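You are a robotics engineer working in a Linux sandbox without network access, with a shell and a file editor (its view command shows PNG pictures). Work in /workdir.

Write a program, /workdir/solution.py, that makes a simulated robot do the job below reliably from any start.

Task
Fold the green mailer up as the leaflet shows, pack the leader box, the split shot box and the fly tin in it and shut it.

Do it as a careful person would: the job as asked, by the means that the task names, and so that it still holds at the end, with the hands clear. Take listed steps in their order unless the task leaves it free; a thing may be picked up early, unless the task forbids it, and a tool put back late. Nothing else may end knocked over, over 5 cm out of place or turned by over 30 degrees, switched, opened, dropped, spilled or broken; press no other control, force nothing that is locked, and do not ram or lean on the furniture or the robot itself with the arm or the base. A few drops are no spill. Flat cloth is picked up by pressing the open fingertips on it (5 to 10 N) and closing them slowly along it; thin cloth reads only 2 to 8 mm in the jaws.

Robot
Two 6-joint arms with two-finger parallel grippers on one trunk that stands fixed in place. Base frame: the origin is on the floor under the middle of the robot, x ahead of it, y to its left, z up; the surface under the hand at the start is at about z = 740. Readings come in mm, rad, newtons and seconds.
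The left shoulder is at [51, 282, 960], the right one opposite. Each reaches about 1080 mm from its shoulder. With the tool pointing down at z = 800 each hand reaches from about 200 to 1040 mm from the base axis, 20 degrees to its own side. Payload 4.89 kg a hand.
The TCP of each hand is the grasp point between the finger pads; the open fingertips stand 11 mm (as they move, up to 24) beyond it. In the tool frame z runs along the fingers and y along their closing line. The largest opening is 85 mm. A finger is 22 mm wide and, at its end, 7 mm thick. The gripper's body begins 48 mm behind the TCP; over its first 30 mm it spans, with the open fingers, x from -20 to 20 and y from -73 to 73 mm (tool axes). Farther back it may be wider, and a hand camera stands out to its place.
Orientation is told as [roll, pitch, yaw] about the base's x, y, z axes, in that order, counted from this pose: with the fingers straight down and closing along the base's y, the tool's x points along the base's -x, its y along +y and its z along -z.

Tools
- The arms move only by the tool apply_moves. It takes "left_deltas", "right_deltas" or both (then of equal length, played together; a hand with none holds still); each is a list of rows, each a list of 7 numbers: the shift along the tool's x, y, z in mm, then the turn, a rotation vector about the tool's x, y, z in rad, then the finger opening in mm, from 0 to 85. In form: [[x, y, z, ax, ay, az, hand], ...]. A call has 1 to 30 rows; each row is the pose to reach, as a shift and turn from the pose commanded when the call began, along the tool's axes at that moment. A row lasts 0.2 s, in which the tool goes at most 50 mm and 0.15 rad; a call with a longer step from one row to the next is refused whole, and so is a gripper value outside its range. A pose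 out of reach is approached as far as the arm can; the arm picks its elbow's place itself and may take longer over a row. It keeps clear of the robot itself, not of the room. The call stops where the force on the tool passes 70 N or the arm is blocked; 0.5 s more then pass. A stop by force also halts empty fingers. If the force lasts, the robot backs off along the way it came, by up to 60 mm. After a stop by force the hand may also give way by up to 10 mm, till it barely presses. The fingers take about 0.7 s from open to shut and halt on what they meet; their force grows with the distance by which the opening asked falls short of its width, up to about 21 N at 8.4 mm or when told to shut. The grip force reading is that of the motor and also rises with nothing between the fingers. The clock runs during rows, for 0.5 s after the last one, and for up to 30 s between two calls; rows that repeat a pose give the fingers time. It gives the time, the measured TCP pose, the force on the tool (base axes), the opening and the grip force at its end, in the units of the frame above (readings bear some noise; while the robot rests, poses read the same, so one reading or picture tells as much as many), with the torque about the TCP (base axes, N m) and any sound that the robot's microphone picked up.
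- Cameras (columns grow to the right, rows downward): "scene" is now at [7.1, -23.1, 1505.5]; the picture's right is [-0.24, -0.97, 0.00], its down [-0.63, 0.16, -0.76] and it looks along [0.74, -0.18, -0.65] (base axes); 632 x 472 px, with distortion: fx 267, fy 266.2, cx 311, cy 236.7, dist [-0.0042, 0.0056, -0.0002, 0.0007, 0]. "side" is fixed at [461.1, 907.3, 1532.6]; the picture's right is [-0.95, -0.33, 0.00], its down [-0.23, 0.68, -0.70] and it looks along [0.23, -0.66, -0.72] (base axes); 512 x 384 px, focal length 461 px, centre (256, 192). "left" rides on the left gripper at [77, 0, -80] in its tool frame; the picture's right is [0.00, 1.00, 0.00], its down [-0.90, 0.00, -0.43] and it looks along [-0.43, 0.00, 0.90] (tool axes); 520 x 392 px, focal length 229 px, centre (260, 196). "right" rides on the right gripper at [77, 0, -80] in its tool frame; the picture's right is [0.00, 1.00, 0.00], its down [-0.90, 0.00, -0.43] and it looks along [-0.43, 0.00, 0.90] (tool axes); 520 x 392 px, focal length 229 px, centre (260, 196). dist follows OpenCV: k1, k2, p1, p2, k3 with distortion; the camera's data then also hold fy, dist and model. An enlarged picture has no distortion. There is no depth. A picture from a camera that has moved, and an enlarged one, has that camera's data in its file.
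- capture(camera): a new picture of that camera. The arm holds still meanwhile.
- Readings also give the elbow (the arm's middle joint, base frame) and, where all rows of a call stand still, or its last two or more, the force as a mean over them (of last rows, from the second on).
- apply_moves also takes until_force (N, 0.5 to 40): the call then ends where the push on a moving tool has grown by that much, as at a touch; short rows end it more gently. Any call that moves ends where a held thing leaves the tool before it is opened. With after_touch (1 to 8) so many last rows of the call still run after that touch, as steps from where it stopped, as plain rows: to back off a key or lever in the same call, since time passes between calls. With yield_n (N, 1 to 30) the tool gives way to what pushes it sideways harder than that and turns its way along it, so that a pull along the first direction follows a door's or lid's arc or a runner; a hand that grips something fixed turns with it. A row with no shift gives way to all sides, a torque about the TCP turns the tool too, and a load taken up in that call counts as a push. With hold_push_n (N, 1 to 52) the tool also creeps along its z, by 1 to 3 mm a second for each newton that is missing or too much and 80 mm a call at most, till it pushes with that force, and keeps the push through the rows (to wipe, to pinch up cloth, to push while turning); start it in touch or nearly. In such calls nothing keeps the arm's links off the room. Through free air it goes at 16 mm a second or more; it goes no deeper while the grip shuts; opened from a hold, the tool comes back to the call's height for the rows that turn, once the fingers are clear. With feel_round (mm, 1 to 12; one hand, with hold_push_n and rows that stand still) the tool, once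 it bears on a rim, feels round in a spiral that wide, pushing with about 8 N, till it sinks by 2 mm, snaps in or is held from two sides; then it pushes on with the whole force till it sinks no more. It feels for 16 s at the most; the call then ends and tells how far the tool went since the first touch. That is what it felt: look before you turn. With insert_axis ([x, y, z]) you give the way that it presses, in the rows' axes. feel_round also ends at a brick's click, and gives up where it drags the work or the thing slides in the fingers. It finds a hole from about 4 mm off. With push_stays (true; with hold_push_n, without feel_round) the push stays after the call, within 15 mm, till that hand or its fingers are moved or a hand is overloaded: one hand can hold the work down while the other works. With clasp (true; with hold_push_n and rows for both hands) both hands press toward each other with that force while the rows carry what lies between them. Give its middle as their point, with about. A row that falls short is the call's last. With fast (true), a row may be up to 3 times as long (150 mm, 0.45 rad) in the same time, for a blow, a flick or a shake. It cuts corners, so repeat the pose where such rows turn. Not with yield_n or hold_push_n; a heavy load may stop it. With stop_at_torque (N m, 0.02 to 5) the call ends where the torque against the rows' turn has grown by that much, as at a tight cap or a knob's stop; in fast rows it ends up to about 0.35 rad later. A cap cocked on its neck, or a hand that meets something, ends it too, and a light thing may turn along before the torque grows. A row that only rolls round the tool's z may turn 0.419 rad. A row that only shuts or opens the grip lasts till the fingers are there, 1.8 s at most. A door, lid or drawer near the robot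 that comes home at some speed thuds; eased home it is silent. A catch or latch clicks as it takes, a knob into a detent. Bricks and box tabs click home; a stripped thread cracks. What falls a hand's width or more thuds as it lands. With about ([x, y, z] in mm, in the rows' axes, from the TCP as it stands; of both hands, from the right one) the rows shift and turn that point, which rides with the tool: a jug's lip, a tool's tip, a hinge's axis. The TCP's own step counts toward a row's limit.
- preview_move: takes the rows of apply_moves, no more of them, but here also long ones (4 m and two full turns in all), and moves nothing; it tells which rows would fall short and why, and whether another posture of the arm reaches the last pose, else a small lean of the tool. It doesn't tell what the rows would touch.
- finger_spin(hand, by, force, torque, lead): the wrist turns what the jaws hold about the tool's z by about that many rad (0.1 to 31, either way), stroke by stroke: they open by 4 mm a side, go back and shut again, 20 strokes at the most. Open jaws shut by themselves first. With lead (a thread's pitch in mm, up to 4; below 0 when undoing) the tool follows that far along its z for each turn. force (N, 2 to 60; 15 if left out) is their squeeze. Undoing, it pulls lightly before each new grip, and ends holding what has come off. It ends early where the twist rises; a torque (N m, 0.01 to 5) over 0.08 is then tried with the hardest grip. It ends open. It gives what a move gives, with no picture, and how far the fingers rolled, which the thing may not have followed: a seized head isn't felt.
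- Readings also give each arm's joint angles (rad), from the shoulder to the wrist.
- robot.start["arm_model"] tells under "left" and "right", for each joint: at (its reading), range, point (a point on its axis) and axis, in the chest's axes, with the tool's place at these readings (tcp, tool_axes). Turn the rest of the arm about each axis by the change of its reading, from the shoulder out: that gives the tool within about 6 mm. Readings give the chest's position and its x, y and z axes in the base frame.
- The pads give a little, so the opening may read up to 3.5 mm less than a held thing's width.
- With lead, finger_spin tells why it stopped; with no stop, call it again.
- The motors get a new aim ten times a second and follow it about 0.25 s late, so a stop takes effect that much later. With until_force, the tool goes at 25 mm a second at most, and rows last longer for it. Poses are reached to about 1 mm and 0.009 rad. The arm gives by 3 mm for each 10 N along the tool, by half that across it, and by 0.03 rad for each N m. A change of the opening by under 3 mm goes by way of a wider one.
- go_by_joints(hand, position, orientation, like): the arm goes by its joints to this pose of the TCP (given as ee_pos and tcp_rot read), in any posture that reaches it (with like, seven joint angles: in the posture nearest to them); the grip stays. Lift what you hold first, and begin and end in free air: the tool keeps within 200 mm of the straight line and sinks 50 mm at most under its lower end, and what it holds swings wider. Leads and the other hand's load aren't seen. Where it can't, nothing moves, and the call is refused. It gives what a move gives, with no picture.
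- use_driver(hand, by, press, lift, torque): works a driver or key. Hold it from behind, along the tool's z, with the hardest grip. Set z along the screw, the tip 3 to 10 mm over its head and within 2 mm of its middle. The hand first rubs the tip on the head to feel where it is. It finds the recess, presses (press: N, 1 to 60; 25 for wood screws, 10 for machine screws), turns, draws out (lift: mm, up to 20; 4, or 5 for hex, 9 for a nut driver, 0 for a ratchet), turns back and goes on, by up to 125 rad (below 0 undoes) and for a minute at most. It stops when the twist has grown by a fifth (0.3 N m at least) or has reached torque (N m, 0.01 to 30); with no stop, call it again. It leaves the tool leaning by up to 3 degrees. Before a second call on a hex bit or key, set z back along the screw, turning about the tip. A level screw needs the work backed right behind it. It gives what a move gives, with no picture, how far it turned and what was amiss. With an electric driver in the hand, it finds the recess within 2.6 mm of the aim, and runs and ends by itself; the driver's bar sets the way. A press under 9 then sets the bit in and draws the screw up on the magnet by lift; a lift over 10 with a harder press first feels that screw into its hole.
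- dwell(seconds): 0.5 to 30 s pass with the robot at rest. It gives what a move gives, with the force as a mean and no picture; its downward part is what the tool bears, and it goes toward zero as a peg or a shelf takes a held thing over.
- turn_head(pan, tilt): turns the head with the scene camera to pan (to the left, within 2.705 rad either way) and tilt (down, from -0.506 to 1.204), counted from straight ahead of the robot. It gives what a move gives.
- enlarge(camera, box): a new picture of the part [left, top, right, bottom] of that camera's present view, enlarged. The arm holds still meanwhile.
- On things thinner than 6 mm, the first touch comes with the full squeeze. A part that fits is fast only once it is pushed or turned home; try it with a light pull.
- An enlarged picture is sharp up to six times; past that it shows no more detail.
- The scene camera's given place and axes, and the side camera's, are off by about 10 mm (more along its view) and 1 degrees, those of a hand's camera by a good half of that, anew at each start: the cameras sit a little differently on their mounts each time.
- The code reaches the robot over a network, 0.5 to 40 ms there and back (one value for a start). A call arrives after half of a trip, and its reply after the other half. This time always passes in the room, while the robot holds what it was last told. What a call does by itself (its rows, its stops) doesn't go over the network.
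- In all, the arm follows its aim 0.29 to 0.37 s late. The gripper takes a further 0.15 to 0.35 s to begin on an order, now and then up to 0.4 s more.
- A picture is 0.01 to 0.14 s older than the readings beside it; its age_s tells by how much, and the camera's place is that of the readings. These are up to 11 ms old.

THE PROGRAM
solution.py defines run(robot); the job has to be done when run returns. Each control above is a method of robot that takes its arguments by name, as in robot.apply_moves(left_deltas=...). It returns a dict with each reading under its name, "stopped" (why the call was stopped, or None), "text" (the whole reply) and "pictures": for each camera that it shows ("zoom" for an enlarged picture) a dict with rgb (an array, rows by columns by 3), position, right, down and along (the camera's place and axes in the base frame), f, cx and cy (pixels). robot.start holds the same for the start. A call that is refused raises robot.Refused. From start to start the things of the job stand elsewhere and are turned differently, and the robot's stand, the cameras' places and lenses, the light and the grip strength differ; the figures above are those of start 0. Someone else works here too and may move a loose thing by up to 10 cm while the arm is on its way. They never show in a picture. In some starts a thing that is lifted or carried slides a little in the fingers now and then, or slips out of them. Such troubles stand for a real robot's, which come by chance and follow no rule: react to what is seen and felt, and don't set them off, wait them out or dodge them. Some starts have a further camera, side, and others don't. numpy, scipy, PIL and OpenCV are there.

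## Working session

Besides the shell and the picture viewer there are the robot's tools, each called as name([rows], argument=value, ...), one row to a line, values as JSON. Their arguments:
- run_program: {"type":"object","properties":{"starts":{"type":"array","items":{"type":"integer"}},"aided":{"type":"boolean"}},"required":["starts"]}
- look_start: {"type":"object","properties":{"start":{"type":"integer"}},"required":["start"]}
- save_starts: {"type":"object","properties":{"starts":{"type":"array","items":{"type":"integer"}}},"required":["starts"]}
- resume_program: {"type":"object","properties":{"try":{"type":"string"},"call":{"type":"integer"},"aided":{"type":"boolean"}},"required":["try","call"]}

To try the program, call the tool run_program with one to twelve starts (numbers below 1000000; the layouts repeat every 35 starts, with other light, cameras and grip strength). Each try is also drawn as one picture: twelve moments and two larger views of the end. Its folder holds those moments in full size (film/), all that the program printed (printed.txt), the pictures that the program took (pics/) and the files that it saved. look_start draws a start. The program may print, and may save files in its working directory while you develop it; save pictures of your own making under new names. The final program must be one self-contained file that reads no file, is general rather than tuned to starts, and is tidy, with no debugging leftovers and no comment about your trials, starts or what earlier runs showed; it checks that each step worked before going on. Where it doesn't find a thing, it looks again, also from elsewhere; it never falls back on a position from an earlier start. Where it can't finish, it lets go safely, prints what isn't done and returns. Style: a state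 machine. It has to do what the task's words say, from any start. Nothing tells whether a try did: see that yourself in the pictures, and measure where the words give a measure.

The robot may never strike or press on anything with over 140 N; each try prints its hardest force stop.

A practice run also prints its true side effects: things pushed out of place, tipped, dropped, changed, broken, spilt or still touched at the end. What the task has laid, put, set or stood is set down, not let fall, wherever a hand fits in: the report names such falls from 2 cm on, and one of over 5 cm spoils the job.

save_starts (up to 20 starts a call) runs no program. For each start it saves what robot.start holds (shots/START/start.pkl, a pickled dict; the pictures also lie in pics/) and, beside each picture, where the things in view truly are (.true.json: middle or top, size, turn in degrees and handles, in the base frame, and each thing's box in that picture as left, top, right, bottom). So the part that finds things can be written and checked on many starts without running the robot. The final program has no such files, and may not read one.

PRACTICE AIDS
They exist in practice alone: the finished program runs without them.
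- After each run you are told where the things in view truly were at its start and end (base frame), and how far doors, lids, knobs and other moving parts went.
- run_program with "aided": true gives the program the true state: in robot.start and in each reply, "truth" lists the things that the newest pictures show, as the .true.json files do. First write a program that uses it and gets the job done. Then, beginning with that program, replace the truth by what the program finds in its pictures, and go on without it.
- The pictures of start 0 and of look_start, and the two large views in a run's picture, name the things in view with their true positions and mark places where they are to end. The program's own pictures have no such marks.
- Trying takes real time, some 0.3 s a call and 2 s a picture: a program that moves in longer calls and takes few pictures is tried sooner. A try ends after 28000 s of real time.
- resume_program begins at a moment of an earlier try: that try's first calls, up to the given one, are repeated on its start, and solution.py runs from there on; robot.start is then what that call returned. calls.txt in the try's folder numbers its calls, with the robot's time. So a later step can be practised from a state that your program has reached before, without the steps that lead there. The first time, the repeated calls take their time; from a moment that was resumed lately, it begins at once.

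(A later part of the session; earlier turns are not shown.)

```bash
cd /workdir && sed -n 1080,1420p solution.py
```

```text
        def on_ear(wall, ear, slant, gap, back=0.0):
            c, s = cos_sin(slant)
            grip = Pose(vec(117, 72, CARD / 2) + back * vec(c, s, 0), aim((c, s, 0), -Y), gap)
            return placed(panel_frames({"back wall": wall, name: ear})[name], grip)

        def swung(wall, gap=0, back=0.0):
            ear = np.interp(wall, [first_wall, 90, 135, 150], [first_ear, 5, -10, -22])
            return on_ear(wall, ear, np.interp(wall, [0, 80], [15, 45]), gap, back)

        first_wall, first_ear = self.angles["back wall"], self.angles[name]
        self.travel({"left": aside("left"), "right": shifted(beside_edge(name, 0), 100 * Z)})
        self.travel({"left": standing(0, 12, aim((0, -0.4, 1), -Y), 70, 12)})
        self.bear_down("left", 35)
        if first_wall < 30:
            first_ear = 48
            self.go({"right": [beside_edge(name, 0)]})
            self.rub_up("right", name, 0, 8, 60)
            self.go({"right": [scoop(name, 0, 62, 5, 15), scoop(name, 0, 50, 8, 15)]
                     + [scoop(name, 0, 40, a, np.interp(a, [10, 40], [15, 30])) for a in steps(0, 92, 8)]
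                     + [scoop(name, 0, 45, 50, 30), scoop(name, 0, 70, 45, 30)]})
        self.go({"right": [swung(first_wall, 24, 45)]})
        self.go({"right": [swung(first_wall, 16)]}, step=10)
        self.go({"right": [swung(first_wall)] * 2})
        self.go({"right": [swung(a) for a in steps(first_wall, 85, 5)]})
        self.let_up("left")
        now = self.at("left")
        self.go({"left": [shifted(now, (0, -15, 90)), shifted(now, (-240, -60, 110))]})
        self.go({"right": [swung(a) for a in steps(85, 150, 5)]})
        self.hands.wait(9)
        self.go({"right": [swung(a) for a in steps(150, 86, 8)]})
        self.go({"right": [swung(86, 20)] * 2 + [swung(86, 20, 60)]})
        self.confirm({"back wall": 85}, 12, {"left back ear": -10, name: 5})

    def fold_ears(self, hand):
        s, other = SIDE[hand], HAND[-SIDE[hand]]
        leans = {"back": ([0, 50, 140], [(1.1 * s, 0, 1), (0.9 * s, -0.35, 1), (0.3 * s, -0.4, 1)]),
                 "front": ([0, 90, 140], [(0.3 * s, -0.45, 1), (0.52 * s, -0.1, 1), (0.45 * s, 0.05, 1)])}

        def pushing(end, a):
            name, height = f"{hand} {end} ear", np.interp(a, [20, 100, 153], [63, 75, 64])
            spot = (s * 127, height if end == "back" else -height)
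            pose = touching(self.bent({name: a}), name, spot, aim(blend(a, *leans[end]), -Y))
            return shifted(pose, lack(pose.tip[2], 7 + reach_toward(pose.axes, -Z)) * Z)

        self.travel({hand: shifted(pushing("back", -35), (s * 45, 0, 20)),
                     other: standing(-s * 175, -5, aim((0, -0.1, 1), -Y), 76, 12)})
        self.bear_down(other, 35)
        for end in ("back", "front"):
            if end == "front":
                self.travel({hand: pushing(end, -35)}, height=85)
            self.go({hand: [pushing(end, a) for a in steps(-40, 153, 8)]})
            self.hands.wait(9)
            self.go({hand: [pushing(end, a) for a in steps(153, 65, 12)]})
        self.let_up(other)
        self.confirm({hand + " back ear": 89, hand + " front ear": 91}, 18, {"front wall": 82, "back wall": 80})

    def push_front_wall(self, angle):
        def on_front(a):
            return touching({"front wall": a}, "front wall", (-40, -104), aim((-0.2, -0.6, 1), -Y))

        self.travel({"left": on_front(60)})
        self.go({"left": [on_front(a) for a in steps(60, angle, 4)]})
        self.hands.wait(3)
        self.go({"left": [on_front(a) for a in steps(angle, 70, 4)]})

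    def straighten_walls(self):
        """Folding the ears leans the walls outward, where the ears' corners would be in the way of the side walls."""
        def on_back(a):
            return touching({"back wall": a}, "left lid wing", (-126, 170), aim((-1.2, 0.1, 1), -Y))

        self.travel({"right": standing(175, -5, aim((0, -0.1, 1), -Y), 76, 12)})
        self.bear_down("right", 25)
        self.push_front_wall(97)
        self.travel({"left": shifted(on_back(110), -60 * X)}, height=85)
        self.go({"left": [shifted(on_back(62), -60 * X), on_back(62)] + [on_back(a) for a in steps(62, 97, 4)]})
        self.hands.wait(3)
        self.go({"left": [on_back(a) for a in steps(97, 75, 3)] + [shifted(on_back(75), -60 * X), aside("left")]})
        self.let_up("right")
        self.confirm({"front wall": 86, "back wall": 85}, 4)

    def hold_base(self, hand, pose):
        """Takes one hand to a pose while the other holds the base down."""
        s, other = SIDE[hand], HAND[-SIDE[hand]]
        self.travel({hand: pose, other: standing(-s * 35, 2, aim((-0.08 * s, -0.1, 1), (-0.3 * s, -1, 0)), 0, 12)})
        self.bear_down(other, 30)

    def raise_side(self, hand):
        s = SIDE[hand]
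        inner, outer, offset = hand + " inner wall", hand + " outer wall", -20 * Y

        def raised(wall, gap=0, back=0.0):
            grip = Pose(vec(s * (206 + back - min(wall / 12, 4.5)), 0, CARD / 2), aim((s, -0.3, 0), -Y), gap)
            return placed(panel_frames({outer: wall, inner: np.interp(wall, [first, 90], [45, 4])})[inner], grip)

        first = self.angles[outer] if self.angles[outer] > 8 else 0
        self.hold_base(hand, beside_edge(inner, offset))
        self.rub_up(hand, inner, offset, 9, 70)
        mouth = shifted(raised(first, 30), turn(Y, -s * first) @ (s * 7, 0, -8))
        self.go({hand: [shifted(self.at(hand), lack(self.at(hand).tip[2], 50) * Z), shifted(mouth, (s * 45, 0, 28))]})
        self.go({hand: [mouth]}, step=12)
        self.go({hand: [raised(first, gap) for gap in (20, 8, 0, 0)]})
        self.go({hand: [raised(a) for a in steps(first, 91, 6)]})
        self.hands.wait(2)
        self.go({hand: [raised(a) for a in steps(91, 48, 10)]})
        self.go({hand: [raised(48, 30)] * 2 + [raised(48, 30, 45)]})
        self.let_up(HAND[-s])
        self.confirm({outer: 47, inner: 23}, 15)

    def crease_top(self, hand):
        s, outer, top = SIDE[hand], hand + " outer wall", hand + " wall top"

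        def on_top(wall, slope, ahead, force=0.0, off=0.0):
            """The fingers' flat end lies across the crease at the head of the outer wall."""
            c, sin = cos_sin(slope)
            normal, across = vec(s * c, 0, sin), vec(-s * sin, 0, c)
            axes = aim(normal - 0.15 * Y, -across)
            crease = carry(panel_frames({outer: wall})[outer], PANELS[top].hinge - 10 * Y)
            tip = crease + (CARD / 2 + off + reach_toward(axes, -normal)) * normal + ahead * across
            return pressing(Pose(tip, axes, 0), -force * normal)

        self.hold_base(hand, on_top(35, 48, -8, off=75))
        self.go({hand: [on_top(35, 48, -8, off=15)] + [on_top(a, 48, -8) for a in steps(35, 85, 8)]
                 + [on_top(88, 40, 3)]})
        self.go({hand: [on_top(90, 35, 3, 8)] + [on_top(90, a, 3, 17) for a in steps(30, 98, 4)]})
        self.hands.wait(8)
        self.go({hand: [on_top(90, 95, 3, off=5), on_top(90, 80, 0, off=70)]}, step=10)
        self.go({hand: [aside(hand)]})
        self.let_up(HAND[-s])
        self.confirm({top: 53}, 18, {outer: 51, hand + " inner wall": 26})

    def lock_side(self, hand):
        """Rolls the inner wall over the ears between the jaws, then presses its tab home."""
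        s, clicks = SIDE[hand], self.hands.clicks
        face = PANELS["right outer wall"].hinge[0] + CARD / 2

        def astride(out, height, lean, gap):
            """The outer finger's tip so far outside the upright wall; the other finger reaches over it."""
            c, sin = cos_sin(lean)
            return Pose(vec(s * (face + out - gap / 2 * c), 0, height + gap / 2 * sin),
                        aim((s * sin, -0.5, c), -Y), gap)

        def centred(height, gap):
            return shifted(astride(0, height, 0, 10), gap=gap)

        self.hold_base(hand, astride(75, 130, 10, 60))
        self.go({hand: [astride(75, 45, 35, 60)]})
        self.go({hand: [astride(0, 48, 35, 60)]
                 + [astride(0, 48, lean, 40 + lean * 4 / 7) for lean in steps(35, 0, 5)]}, step=10)
        for _ in range(3):
            self.go({hand: [astride(0, 18, 0, 36)]}, step=5)
            self.hands.wait(4)
            # Rising while the jaws close lifts the tab over the base, on which it would jam.
            self.go({hand: [astride(0, np.interp(gap, [8, 24], [29, 18]), 0, gap) for gap in steps(36, 8, 3.5)]})
            self.go({hand: [centred(29, 0)] * 2})
            if self.hands.gap(hand) < 12:
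                break
        self.go({hand: [centred(20, 0)]}, step=3)
        self.hands.wait(2)
        # Sliding down with a lighter squeeze strokes the tab into the mouth of its slot.
        self.go({hand: [centred(height, 6) for height in (20, 20, 10)]}, step=2)
        self.go({hand: [centred(height, 24) for height in (10, 10, 10, 85)]})
        top = Pose(vec(s * 96, -8, 65.5), aim((0, -0.1, 1), s * X), 0)
        self.go({hand: [shifted(top, 20 * Z)] * 2})
        self.go({hand: [pressing(top, -22 * Z)]}, step=4)
        self.hands.wait(1)
        seated = self.hands.clicks > clicks or self.really_at(hand).tip[2] < top.tip[2] + 0.6
        self.go({hand: [shifted(top, 20 * Z)]}, step=10)
        self.go({hand: [aside(hand)]})
        self.let_up(HAND[-s])
        self.confirm(side_angles(hand, 90, 92, 87), 15)
        if not seated:
            raise Failure("the tab has not clicked into its slot")

    def steady(self, hand):
        """Stands two fingertips on the top of that hand's side wall."""
        s = SIDE[hand]
        axes = aim((0.36 * s, 0, 1), s * X)
        pose = Pose(vec(s * 98.2, -17, 66) + 5 * axes[:, 0], axes, 50)
        self.travel({hand: shifted(pose, 10 * Z)})
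        self.go({hand: [pressing(pose, -30 * Z)]}, step=5)

    def unsteady(self, hand):
        self.go({hand: [shifted(self.really_at(hand), 12 * Z, self.at(hand).gap)]}, step=8)
        self.go({hand: [shifted(self.at(hand), (SIDE[hand] * 40, -20, 30))]})

    def fold_wing(self, hand):
        """A wing has to lean in a little, so that it goes down between the side wall and the things."""
        s, name = SIDE[hand], hand + " lid wing"
        farthest = 156 if self.angles[name] < 80 else 163

        def pushing(a):
            wrist = blend(a, [0, 70, 150], [(1.2 * s, 0.1, 1), (s, -0.5, 1), (0.4 * s, -1.1, 1)])
            lid = np.interp(a, [0, 30, 150], [0, 4, 84 - self.angles["back wall"]])
            return touching(self.bent({name: a, "lid": lid}), name, (s * 128, 172), aim(wrist, -Y))

        self.steady(HAND[-s])
        self.go({hand: [shifted(pushing(-35), (s * 70, -60, 0)), shifted(pushing(-35), s * 60 * X), pushing(-35)]})
        self.go({hand: [pushing(a) for a in steps(-35, farthest, 8)]})
        self.hands.wait(9)
        self.go({hand: [pushing(a) for a in steps(farthest, 65, 12)] + [aside(hand)]})
        self.unsteady(HAND[-s])
        self.confirm({name: 95}, 4.5)

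    def on_lid(self, name, spot, lid, flap):
        return carry(panel_frames(self.bent({"lid": lid, "tuck flap": flap}))[name], (*spot, 0))

    def fold_flap(self, hand):
        s, name = SIDE[hand], "tuck flap"
        sag, first = 90 - self.angles["back wall"], self.angles[name]

        def pinching(flap, gap, back=0.0):
            grip = Pose(vec(s * 10, 250 + back, CARD / 2), aim(Y, s * X), gap)
            return placed(panel_frames(self.bent({"lid": -flap / 16, name: flap}))[name], grip)

        def pushing(flap, lean, gap):
            return spanning(hand, self.on_lid(name, (s * 10, 250), -5, flap), -1, lean, gap)

        self.steady(HAND[-s])
        self.travel({hand: pinching(first, 50, 40)}, height=245)
        self.go({hand: [pinching(first, 50)]}, step=12)
        self.go({hand: [pinching(first, gap) for gap in (30, 15, 0, 0, 0)]})
        self.go({hand: [pinching(a, 0) for a in steps(first, 80, 5)]})
        self.hands.wait(4)
        self.go({hand: [pushing(80, 75 - sag, gap) for gap in steps(3, 50, 6)]})
        self.go({hand: [pushing(80, lean, 50) for lean in steps(75 - sag, 30, 6)]
                 + [pushing(a, 30, 50) for a in steps(80, 120, 6)]})
        self.hands.wait(6)
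        self.go({hand: [pushing(a, 30, 50) for a in steps(120, 45, 10)] + [shifted(pushing(45, 30, 50), 40 * Z)]})
        self.go({hand: [lookout(hand)]})
        self.unsteady(HAND[-s])
        self.confirm({name: 65}, 17)

    def shut_lid(self, hand):
        s = SIDE[hand]
        first = 180 - self.angles["back wall"] - self.angles["lid"]
        force = 12 if first > 16 else 25

        def spot(name, v, slope, flap):
            wall = np.interp(slope, [50, 85], [90, self.angles["back wall"]])
            return carry(panel_frames({"back wall": wall, "lid": 180 - wall - slope, "tuck flap": flap})[name],
                         (s * 10, v, 0))

        def tucking(slope, flap, slack=1.0):
            """The near finger holds the flap in while the far one lies against the lid."""
            lean = np.interp(slope, [24, 60], [26, 0])
            near, far = spot("tuck flap", 245, slope, flap), spot("lid", 200, slope, flap)
            c, sin = cos_sin(slope)
            return spanning(hand, near, 1, lean, (far - near) @ (0, sin, c) / cos_sin(slope + lean)[1] + slack)

        def closing(slope, lean=4, gap=66):
            return spanning(hand, spot("lid", np.interp(lean, [4, 24], [176, 168]), slope, 0), -1, lean, gap)

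        self.steady(HAND[-s])
        if first > 16:
            self.travel({hand: shifted(tucking(first, 45, 25), 25 * Z)}, height=235)
            self.go({hand: [tucking(first, a, 25) for a in steps(39, 116, 6)]})
            self.go({hand: [tucking(first, 116, slack) for slack in steps(25, 1, 6)]
                     + [tucking(a, 116) for a in steps(first, 16, 3)]})
            self.go({hand: [closing(16, lean, gap) for lean, gap in ((21, 46), (15, 46), (9, 53))]})
        self.travel({hand: closing(16)}, height=self.at(hand).tip[2])
        self.go({hand: [closing(a) for a in steps(16, 0, 3)] + [pressing(closing(0), -force * Z)]}, step=4)
        self.hands.wait(12)
        down = self.really_at(hand).tip[2] < closing(0).tip[2]
        self.go({hand: [shifted(closing(0), 30 * Z)]}, step=8)
        self.travel({hand: lookout(hand)}, height=230)
        self.unsteady(HAND[-s])
        self.confirm_shut()
        if not down:
            raise Failure("the lid does not go all the way down")

    def square_front_wall(self):
        """The flap leans the front wall outward as it goes in."""
        self.steady("right")
        self.push_front_wall(93)
        self.unsteady("right")
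        self.confirm_shut()

    def confirm_shut(self):
        self.hands.wait(5)
        self.mailer = self.mailer.bent(LID_SPRUNG_BACK)
        self.confirm({"lid": 91}, 9, {"back wall": 91, "tuck flap": 88})
        if self.angles["tuck flap"] < 70:
            raise Failure("the flap is not tucked in")


# ---------------------------------------------------------------- making room and packing

WIDE, TIGHT = 30, -12


def grip(name, slack):
    """The pose for holding a thing that stands on the table, in its frame."""
    return shifted(standing(0, -4, aim((0, -0.29, 1), -Y), 0, THINGS[name].grip), gap=THINGS[name].width + slack)


def intrusion(points):
    """How far, along u and v, points in the mailer have to move to be out of the way of the wings and the flap."""
    return lack(points[:, :2].min(axis=0), (-80.5, -43)) - lack((80.5, 99), points[:, :2].max(axis=0))


class Packer(Folder):
    """The whole job: besides folding, it sets up the workplace and handles the loose things."""

    def __init__(self, robot):
        super().__init__(robot)
        self.goal = self.route = None
        self.distances = cycle((400, 470, 350))
        self.things = {}
        self.taken, self.packed = [], set()
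        self.astray, self.nudges = None, Counter()

    def find_things(self, view, names):
        edge, end = find_table(view) if self.bench is None else (self.bench.edge, self.bench.end)
        for name in names:
            lying, match = find_thing(view, name, Chart((edge, end), (1060, 620), 2.0))
            if match > 0.82:
                self.things[name] = lying

    def find_blank(self):
        """Looks for the flat mailer with the head, and failing that with the hands. Gives the head's view."""
        overview = self.overview()
        for view in chain([overview], self.look_around(400)):
            mailer, match = locate_mailer(view, {})
            if match > 0.7:
                self.mailer = fit_edges(mailer, [overview], (15, 8, 4, 3))
                return overview
        raise Failure("the flat mailer is not to be seen")

    def align_head(self):
        """Corrects the head camera's aim by a closer look at the blank with a hand's camera."""
        self.eyes.mounts.update({camera: np.eye(4) for camera in CAMERAS})
        self.eyes.turn_head(0, 0.85)
        overview = self.find_blank()
        hand, middle = nearer_hand(self.place[:2, 3]), carry(self.place, BLANK_MIDDLE)
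        self.hands.move({hand: [self.viewpoint(hand, middle, next(self.distances), TOOL_DOWN)]})
        view = self.view(hand, 90)
        mailer, _ = locate_mailer(view, {}, [self.mailer.yaw])
        self.mailer = fit_edges(mailer or self.mailer, [view], (25, 15, 8, 4, 3))
        rays = [unit(carry(np.linalg.inv(overview.pose), point)) for point in (middle, carry(self.place, BLANK_MIDDLE))]
        self.eyes.mounts["scene"] = frame(cv2.Rodrigues(np.cross(*rays))[0])
```

```bash
cd /workdir && sed -n 1420,1700p solution.py
```

```text
        self.eyes.mounts["scene"] = frame(cv2.Rodrigues(np.cross(*rays))[0])
        self.fit_mounts([view, overview], ("scene", hand))

    def calibrate(self, distance):
        """Finds how the cameras sit on their mounts from views of the flat blank."""
        x, y, _ = station_of(self.mailer)
        target, square = vec(min(x, 740), np.clip(y, -60, 60), TABLE_Z), turn(Z, SQUARE)
        self.go_home()
        views = [self.view("scene")]
        for hand, s in SIDE.items():
            for axes in (aim(Z, (s, 0.1, 0)), lookout(hand).axes,
                         aim((0, -0.3, 1), -Y), aim((0.2 * s, 0, 1), (-s, -0.1, 0))):
                pose = self.viewpoint(hand, target, distance, square @ axes)
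                self.hands.move({hand: [pose] * 3})
                views.append(self.view(hand))
            self.go_home()
        self.fit_mounts(views, CAMERAS)

    def fit_mounts(self, views, cameras):
        self.mailer = fit_edges(self.mailer, views, (20, 12, 8, 5, 3, 3, 2), cameras=cameras)
        if support(self.mailer, views).mean() < 0.55:
            raise Failure("the views of the blank do not agree")

    def survey(self):
        """Finds the blank, the things and the free room, and names the state that has to come next."""
        view = self.find_blank()
        self.find_things(view, THINGS)
        self.bench = Bench(view, self.mailer, self.things)
        if self.goal is None:
            self.goal = self.bench.workplace()
        self.route = self.bench.slide_path(self.mailer, self.goal, self.things)
        if self.bench.in_the_way(self.things, self.route):
            return "move a thing out of the way"
        return "slide the blank into place" if travel_of(self.route[0] - self.goal) > 20 else "refine the calibration"

    def slide(self):
        """Slides the blank over the table between the fingertips of both hands, which barely touch the table."""
        def caging(part, play, height):
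            return {hand: [self.local(Pose(vec(*tip, levels[hand] + height), TOOL_DOWN, 0))
                           for tip in nook_tips(part, nook, play)]
                    for hand, nook in zip(HANDS, cage)}

        cage, stations = self.bench.stroke(self.route)
        if len(stations) < 2:
            raise Failure("the blank lies out of reach")
        levels = dict.fromkeys(HANDS, TABLE_Z)
        self.go(caging(stations[:1], 14, 100))
        self.go(caging(stations[:1], 14, 12))
        self.go(caging(stations[:1], 14, -2), step=6)
        levels = {hand: TABLE_Z - 2 + np.clip(0.3 * self.hands.force(hand)[2], 0, 3) for hand in HANDS}
        self.go(caging(stations[:1], 14, 0))
        self.go(caging(stations, 1.5, 0), step=7)
        self.go(caging(stations[-1:], 8, 4), step=6)
        self.go(caging(stations[-1:], 8, 100))

    def check_blank(self):
        self.observe({"front wall": 60})
        if self.angles["front wall"] < 20 and travel_of(station_of(self.mailer) - self.goal) > 32:
            self.folded = {}
            return SURVEY
        return None

    def locate(self, name):
        """Looks for a thing on the table with the head, and failing that with the hands."""
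        self.things.pop(name, None)
        for view in chain([self.overview()], self.look_around(250)):
            self.find_things(view, [name])
            if name in self.things:
                return
        raise Failure(f"the {name} is not to be found")

    def grasp(self, hand, name):
        """The frame of a thing, with its y away from the hand's camera, that suits best for taking it off the table."""
        thing = THINGS[name]
        obstacles = np.vstack([self.mailer.rim(slice(None), RIM_POINT)]
                              + [thing_outline(*other) for other in self.things.items() if other[0] != name])
        ways = [self.things[name] @ frame(turn(Z, a))
                for a in range(90, 450, 180 if thing.length > thing.width else 10)]
        return min(ways, key=lambda way: self.bench.awkwardness(hand, placed(way, grip(name, WIDE)), obstacles))

    def look_closely(self, hand, name, margin):
        """Finds a thing anew with a hand's camera. Tells how far it is from where it was thought to be."""
        middle = self.things[name][:3, 3]
        view = self.eyes.view(hand, widened(middle + 9 * Z, margin))
        chart = Chart(middle[:2] - margin, middle[:2] + margin, 1.0)
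        lying, match = best_match(find_thing(view, name, chart, floor) for floor in (0, -7, 7))
        if match < 0.7:
            return np.inf
        self.things[name] = lying
        return np.linalg.norm(lying[:3, 3] - middle)

    def reach_for(self, name):
        """Brings a hand down over a thing, looking on the way whether it is still there."""
        def hovering(height):
            return {hand: shifted(self.local(placed(self.grasp(hand, name), grip(name, WIDE))), height * Z)}

        for attempt in range(5):
            if name not in self.things:
                self.locate(name)
            hand = nearer_hand(self.things[name][:2, 3])
            spot = carry(np.linalg.inv(self.place), self.things[name][:3, 3])[:2]
            if self.folded and (abs(spot) < (180, 130)).all():
                del self.things[name]
                self.drag(hand, spot, vec(SIDE[hand] * 230 - spot[0], 0))
                continue
            self.travel(hovering(95))
            shift = self.look_closely(hand, name, 160)
            if shift < 25:
                self.travel(hovering(30), height=0)
                if self.look_closely(hand, name, 70) < 10 or (attempt > 1 and shift < 3):
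                    return hand
            elif np.isinf(shift):
                del self.things[name]
        raise Failure(f"the {name} is not where it was seen")

    def pick_up(self, name):
        hand = self.reach_for(name)
        way = self.grasp(hand, name)
        grips = [self.local(placed(way, grip(name, slack))) for slack in (WIDE, 10, 0, TIGHT, TIGHT)]
        self.travel({hand: shifted(grips[0], 30 * Z)}, height=0)
        self.go({hand: grips}, step=10)
        self.hands.load = Load(hand, name, grips[-1])
        del self.things[name]
        self.go({hand: [shifted(grips[-1], 23 * Z)]}, step=10)
        return hand

    def set_down(self, hand, pose, opening):
        self.go({hand: [shifted(pose, 20 * Z)]}, step=10)
        self.lower(hand, pose)
        self.hands.load = None
        self.go({hand: [shifted(self.at(hand), gap=pose.gap + opening)] * 3})

    def drag(self, hand, spot, by):
        """Presses a fingertip on a thing that cannot be grasped where it lies, and draws it along."""
        axes = aim((0, -0.15 - np.clip(spot[1], -20, 20) / 200, 1), -Y)
        self.travel({hand: Pose(vec(*spot, 85), axes, 0)})
        self.lower(hand, Pose(vec(*spot, 10), axes, 0))
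        touch = pressing(shifted(self.really_at(hand), gap=0), -6 * Z)
        self.go({hand: [touch, shifted(touch, (*by, 0))]}, step=4)
        self.go({hand: [shifted(self.really_at(hand), 90 * Z, 0)]}, step=15)

    def park(self):
        name = self.bench.in_the_way(self.things, self.route)[0]
        spot = self.bench.parking_spot(name, self.things, self.route)
        hand = self.pick_up(name)
        laid = self.local(placed(spot, grip(name, TIGHT)))
        self.go({hand: [shifted(laid, 23 * Z)]}, step=25)
        self.set_down(hand, laid, 30)
        self.go({hand: [shifted(self.at(hand), 100 * Z)]})
        self.things[name] = spot @ frame(turn(Z, 90))

    def look_inside(self):
        """Points, in the mailer's frame, of each thing seen in it: its outline, or a patch if it does not lie flat."""
        self.observe({})
        self.travel({"right": Pose(vec(0, 70, 245), aim(Z, -Y), 85)})
        floor = carry(self.place, [(-88, -48, 20), (88, -48, 20), (88, 48, 20), (-88, 48, 20)])
        view = self.eyes.view("right", widened(floor, 20))
        self.travel({"right": lookout("right")})
        chart = Chart(self.place[:2, 3] - 115, self.place[:2, 3] + 115, 1.0)
        unexplained, seen = chart.cover([floor]), {}
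        for name in self.taken:
            lying, match = best_match(find_thing(view, name, chart, CARD + under) for under in (0, 17))
            colour = cv2.blur(sample(np.float32(thing_colour(view, name)), chart.pixels(view, 20)), (7, 7))
            coloured = patches(unexplained & (colour > 0.4), 500)
            if match > 0.9 and within(floor[:, :2], lying[None, :2, 3])[0]:
                seen[name] = thing_outline(name, lying)
            elif coloured:
                seen[name] = chart.points(20)[coloured[0]]
            else:
                continue
            unexplained &= ~chart.cover([cv2.convexHull(np.float32(seen[name][:, :2]))[:, 0]])
        return {name: carry(np.linalg.inv(self.place), points) for name, points in seen.items()}

    def check_packing(self):
        """Names the state that has to come next, unless all things lie in the mailer as they should."""
        seen = self.look_inside()
        self.packed |= set(seen)
        for name, points in seen.items():
            if intrusion(points).any() and self.nudges[name] < 4:
                self.nudges[name] += 1
                self.astray = points
                return "nudge a packed thing"
        return next(("pack the " + name for name in THINGS if name not in self.packed), None)

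    def nudge(self):
        spot, needed = np.clip(self.astray[:, :2].mean(axis=0), (-60, -18), (60, 18)), intrusion(self.astray)
        s = 1 if spot[0] > 0 else -1
        self.steady(HAND[-s])
        self.drag(HAND[s], spot, 2 * needed + 8 * np.sign(needed))
        self.unsteady(HAND[-s])

    def pack(self, name):
        """Lays a thing in its berth, tilted so that the hand keeps clear of the side wall."""
        thing = THINGS[name]
        edge = vec(-thing.high_side * thing.width / 2, 0, 0)
        tilt = turn(Y, -17 * thing.high_side)
        laid = placed(frame(tilt, vec(*thing.berth, CARD + 0.5) + edge - tilt @ edge), grip(name, TIGHT))
        back = -laid.axes[:, 2] * (1, 0.3, 1)
        if name not in self.taken:
            self.taken.append(name)
        hand = self.pick_up(name)
        self.travel({hand: Pose(vec(SIDE[hand] * 250, -40, 100), laid.axes, laid.gap)}, height=25)
        self.travel({hand: shifted(laid, 20 * Z + 70 * back)})
        self.set_down(hand, laid, 18)
        self.go({hand: [shifted(self.at(hand), by) for by in (10 * Z, 10 * Z + 85 * back)]}, step=12)

    def recover(self):
        """Clears the hands after a failure and looks at what has become of the mailer."""
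        self.let_go()
        if self.folded:
            self.observe({})


# ---------------------------------------------------------------- the state machine

State = namedtuple("State", "action argument then otherwise", defaults=(None, None, None))
ALIGN, SURVEY, CHECK_PACKING = "align the head camera", "survey the table", "check the packing"

# Unless a state or its action names another, the one below follows it, and after a failure it is tried again.
STATES = {
    ALIGN: State(Packer.align_head),
    "calibrate the cameras": State(Packer.calibrate, 490, otherwise=ALIGN),
    SURVEY: State(Packer.survey),
    "move a thing out of the way": State(Packer.park, then=SURVEY, otherwise=SURVEY),
    "slide the blank into place": State(Packer.slide, then=SURVEY, otherwise=SURVEY),
    "refine the calibration": State(Packer.calibrate, 330, otherwise=ALIGN),
    "check where the blank lies": State(Packer.check_blank),
    "raise the front wall": State(Packer.raise_front_wall, otherwise="check where the blank lies"),
    "raise the back wall": State(Packer.raise_back_wall),
    "fold the right ears in": State(Packer.fold_ears, "right"),
    "fold the left ears in": State(Packer.fold_ears, "left"),
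    "straighten the walls": State(Packer.straighten_walls),
    "raise the right side": State(Packer.raise_side, "right"),
    "raise the left side": State(Packer.raise_side, "left"),
    "crease the top of the right side": State(Packer.crease_top, "right"),
    "lock the right side": State(Packer.lock_side, "right"),
    "crease the top of the left side": State(Packer.crease_top, "left"),
    "lock the left side": State(Packer.lock_side, "left"),
    **{"pack the " + name: State(Packer.pack, name, then=CHECK_PACKING, otherwise=CHECK_PACKING) for name in THINGS},
    "nudge a packed thing": State(Packer.nudge, then=CHECK_PACKING, otherwise=CHECK_PACKING),
    CHECK_PACKING: State(Packer.check_packing),
    "fold the right lid wing": State(Packer.fold_wing, "right"),
    "fold the left lid wing": State(Packer.fold_wing, "left"),
    "fold the tuck flap": State(Packer.fold_flap, "left"),
    "shut the lid": State(Packer.shut_lid, "left"),
    "square the front wall": State(Packer.square_front_wall, otherwise="shut the lid"),
    "take the hands away": State(Packer.go_home),
}
MOST_FAILURES, MOST_VISITS = 6, 24


def run(robot):
    job, names = Packer(robot), list(STATES)
    visits, failures = Counter(), Counter()
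    name, failed = ALIGN, False
    while name:
        state = STATES[name]
        visits[name] += 1
        if failures[name] >= MOST_FAILURES or visits[name] > MOST_VISITS:
            job.let_go()
            job.go_home()
            unpacked = [thing for thing in THINGS if thing not in job.packed]
            print(f"Not done: {name}, and the steps after it. Not packed: {', '.join(unpacked) or 'nothing'}.")
            return
        try:
            if failed:
                job.recover()
            chosen = state.action(job, state.argument) if state.argument else state.action(job)
            name, failed = chosen or state.then or dict(zip(names, names[1:])).get(name), False
        except (Failure, robot.Refused) as trouble:
            print(f"Could not {name}: {trouble}.")
            failures[name] += 1
            name, failed = state.otherwise or name, True
    print("The mailer is folded, packed and shut.")
```

```bash
cd /workdir && head -5 runs/062_start31016/calls.txt | cut -c1-250; for s in 31010 31013 31016 31019 31022 31025 31028 31031 31034 31037 31040 31043; do echo "== $s"; grep -n -i -E "left the|held thing|thud|limit|blocked|refus" runs/062_start$s/calls.txt | cut -c1-260; done
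```

```text
1 1.3 s turn_head
2 1.3 s capture
3 3.4 s apply_moves
4 3.4 s enlarge
5 6.8 s apply_moves
== 31010
== 31013
== 31016
== 31019
== 31022
== 31025
== 31028
== 31031
== 31034
== 31037
== 31040
== 31043
```

```bash
cd /workdir && cmp solution.py runs/062_start31016/solution.py && echo same; grep -n -i -E "truth|open\(|pickle|import os|debug|trial|start [0-9]|run [0-9]" solution.py; python3 -m pyflakes solution.py 2>&1 | head
```

```text
same
python3.13: No module named pyflakes
```

```bash
cd /workdir && sed -n 26,115p runs/062_start31016/calls.txt | awk '{printf "%s:%s:%s  ", $1,$2,substr($4,1,3)} END{print ""}' | fold -w 200; echo; awk '$2>660 && $2<860' runs/062_start31043/calls.txt | awk '{printf "%s:%s:%s  ", $1,$2,substr($4,1,3)} END{print ""}' | fold -w 200; ls runs/062_start31016/pics | head -80 | tr '\n' ' '
```

```text
26:39.3:app  27:40.5:app  28:40.6:enl  29:49.7:app  30:49.7:enl  31:51.3:app  32:51.3:enl  33:52.7:app  34:54.8:app  35:56.1:app  36:57.6:app  37:61.9:app  38:63.8:app  39:63.8:enl  40:72.2:app  41:72
.2:enl  42:76.7:app  43:76.7:enl  44:79.5:app  45:81.6:app  46:82.9:app  47:87.0:app  48:89.2:app  49:89.2:enl  50:98.6:app  51:98.7:enl  52:103.1:app  53:103.1:enl  54:105.8:app  55:107.9:app  56:109
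.2:app  57:111.7:app  58:112.6:app  59:114.7:app  60:116.0:app  61:117.3:app  62:119.8:app  63:119.8:enl  64:129.9:app  65:131.0:app  66:132.3:app  67:133.2:app  68:139.9:app  69:146.6:app  70:149.7:a
pp  71:150.8:app  72:152.2:app  73:154.9:app  74:155.0:enl  75:161.6:app  76:161.7:enl  77:165.2:app  78:165.2:enl  79:167.3:app  80:167.3:enl  81:170.2:app  82:170.3:enl  83:173.6:app  84:173.6:enl  
85:176.5:app  86:180.0:app  87:180.1:enl  88:182.2:app  89:182.2:enl  90:185.1:app  91:185.1:enl  92:188.4:app  93:188.5:enl  94:191.4:app  95:194.7:app  96:194.7:enl  97:194.8:enl  98:194.8:enl  99:1
99.6:app  100:201.3:app  101:203.0:app  102:204.3:app  103:207.4:app  104:209.3:app  105:210.6:app  106:216.5:app  107:237.0:dwe  108:239.5:app  109:240.8:app  110:244.1:app  111:244.1:enl  112:244.2:
enl  113:244.2:enl  114:248.3:app  115:250.8:app  

275:663.0:app  276:663.0:enl  277:663.0:enl  278:663.0:enl  279:668.8:app  280:668.8:enl  281:673.2:app  282:673.3:enl  283:676.0:app  284:678.0:app  285:679.3:app  286:681.5:app  287:683.8:app  288:6
85.9:app  289:687.9:app  290:689.2:app  291:691.4:app  292:694.3:app  293:694.3:enl  294:694.4:enl  295:694.4:enl  296:697.7:app  297:697.7:enl  298:700.6:app  299:705.3:app  300:705.3:enl  301:706.8:
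app  302:706.8:enl  303:708.2:app  304:710.2:app  305:711.5:app  306:713.1:app  307:715.4:app  308:717.5:app  309:719.5:app  310:720.8:app  311:723.1:app  312:725.9:app  313:726.0:enl  314:726.0:enl  
315:726.0:enl  316:729.4:app  317:729.4:enl  318:732.2:app  319:735.9:app  320:735.9:enl  321:740.1:app  322:740.1:enl  323:742.6:app  324:744.7:app  325:745.9:app  326:748.9:app  327:752.5:app  328:7
55.4:app  329:755.4:enl  330:755.4:enl  331:755.5:enl  332:757.2:app  333:757.2:enl  334:757.2:enl  335:757.2:enl  336:760.6:app  337:760.6:enl  338:763.5:app  339:768.8:app  340:768.8:enl  341:772.8:
app  342:772.9:enl  343:776.9:app  344:776.9:enl  345:779.5:app  346:781.5:app  347:782.8:app  348:785.0:app  349:788.7:app  350:791.5:app  351:791.6:enl  352:791.6:enl  353:791.6:enl  354:793.4:app  
355:793.4:enl  356:793.4:enl  357:793.4:enl  358:796.8:app  359:796.8:enl  360:799.6:app  361:805.0:app  362:805.0:enl  363:809.1:app  364:809.1:enl  365:813.3:app  366:813.3:enl  367:815.9:app  368:8
17.9:app  369:819.2:app  370:821.0:app  371:823.5:app  372:825.6:app  373:827.6:app  374:828.9:app  375:831.1:app  376:834.0:app  377:834.0:enl  378:834.1:enl  379:834.1:enl  380:837.4:app  381:837.5:
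enl  382:840.3:app  383:845.0:app  384:846.6:app  385:850.1:app  386:855.6:app  
000_left.json 000_left.png 000_right.json 000_right.png 000_scene.json 000_scene.png 000_side.json 000_side.png 002_scene.json 002_scene.png 004_zoom.json 004_zoom.png 007_zoom.json 007_zoom.png 009_zoom.json 009_zoom.png 012_zoom.json 012_zoom.png 014_zoom.json 014_zoom.png 017_zoom.json 017_zoom.png 019_zoom.json 019_zoom.png 023_zoom.json 023_zoom.png 026_zoom.json 026_zoom.png 028_zoom.json 028_zoom.png 031_zoom.json 031_zoom.png 034_zoom.json 034_zoom.png 037_zoom.json 037_zoom.png 039_zoom.json 039_zoom.png 048_zoom.json 048_zoom.png 051_zoom.json 051_zoom.png 053_zoom.json 053_zoom.png 061_zoom.json 061_zoom.png 064_zoom.json 064_zoom.png 066_zoom.json 066_zoom.png 079_zoom.json 079_zoom.png 093_zoom.json 093_zoom.png 096_zoom.json 096_zoom.png 098_zoom.json 098_zoom.png 100_zoom.json 100_zoom.png 103_zoom.json 103_zoom.png 105_zoom.json 105_zoom.png 109_zoom.json 109_zoom.png 111_zoom.json 111_zoom.png 113_zoom.json 113_zoom.png 115_zoom.json 115_zoom.png 119_zoom.json 119_zoom.png 120_zoom.json 120_zoom.png 121_zoom.json 121_zoom.png 137_zoom.json 137_zoom.png 
```

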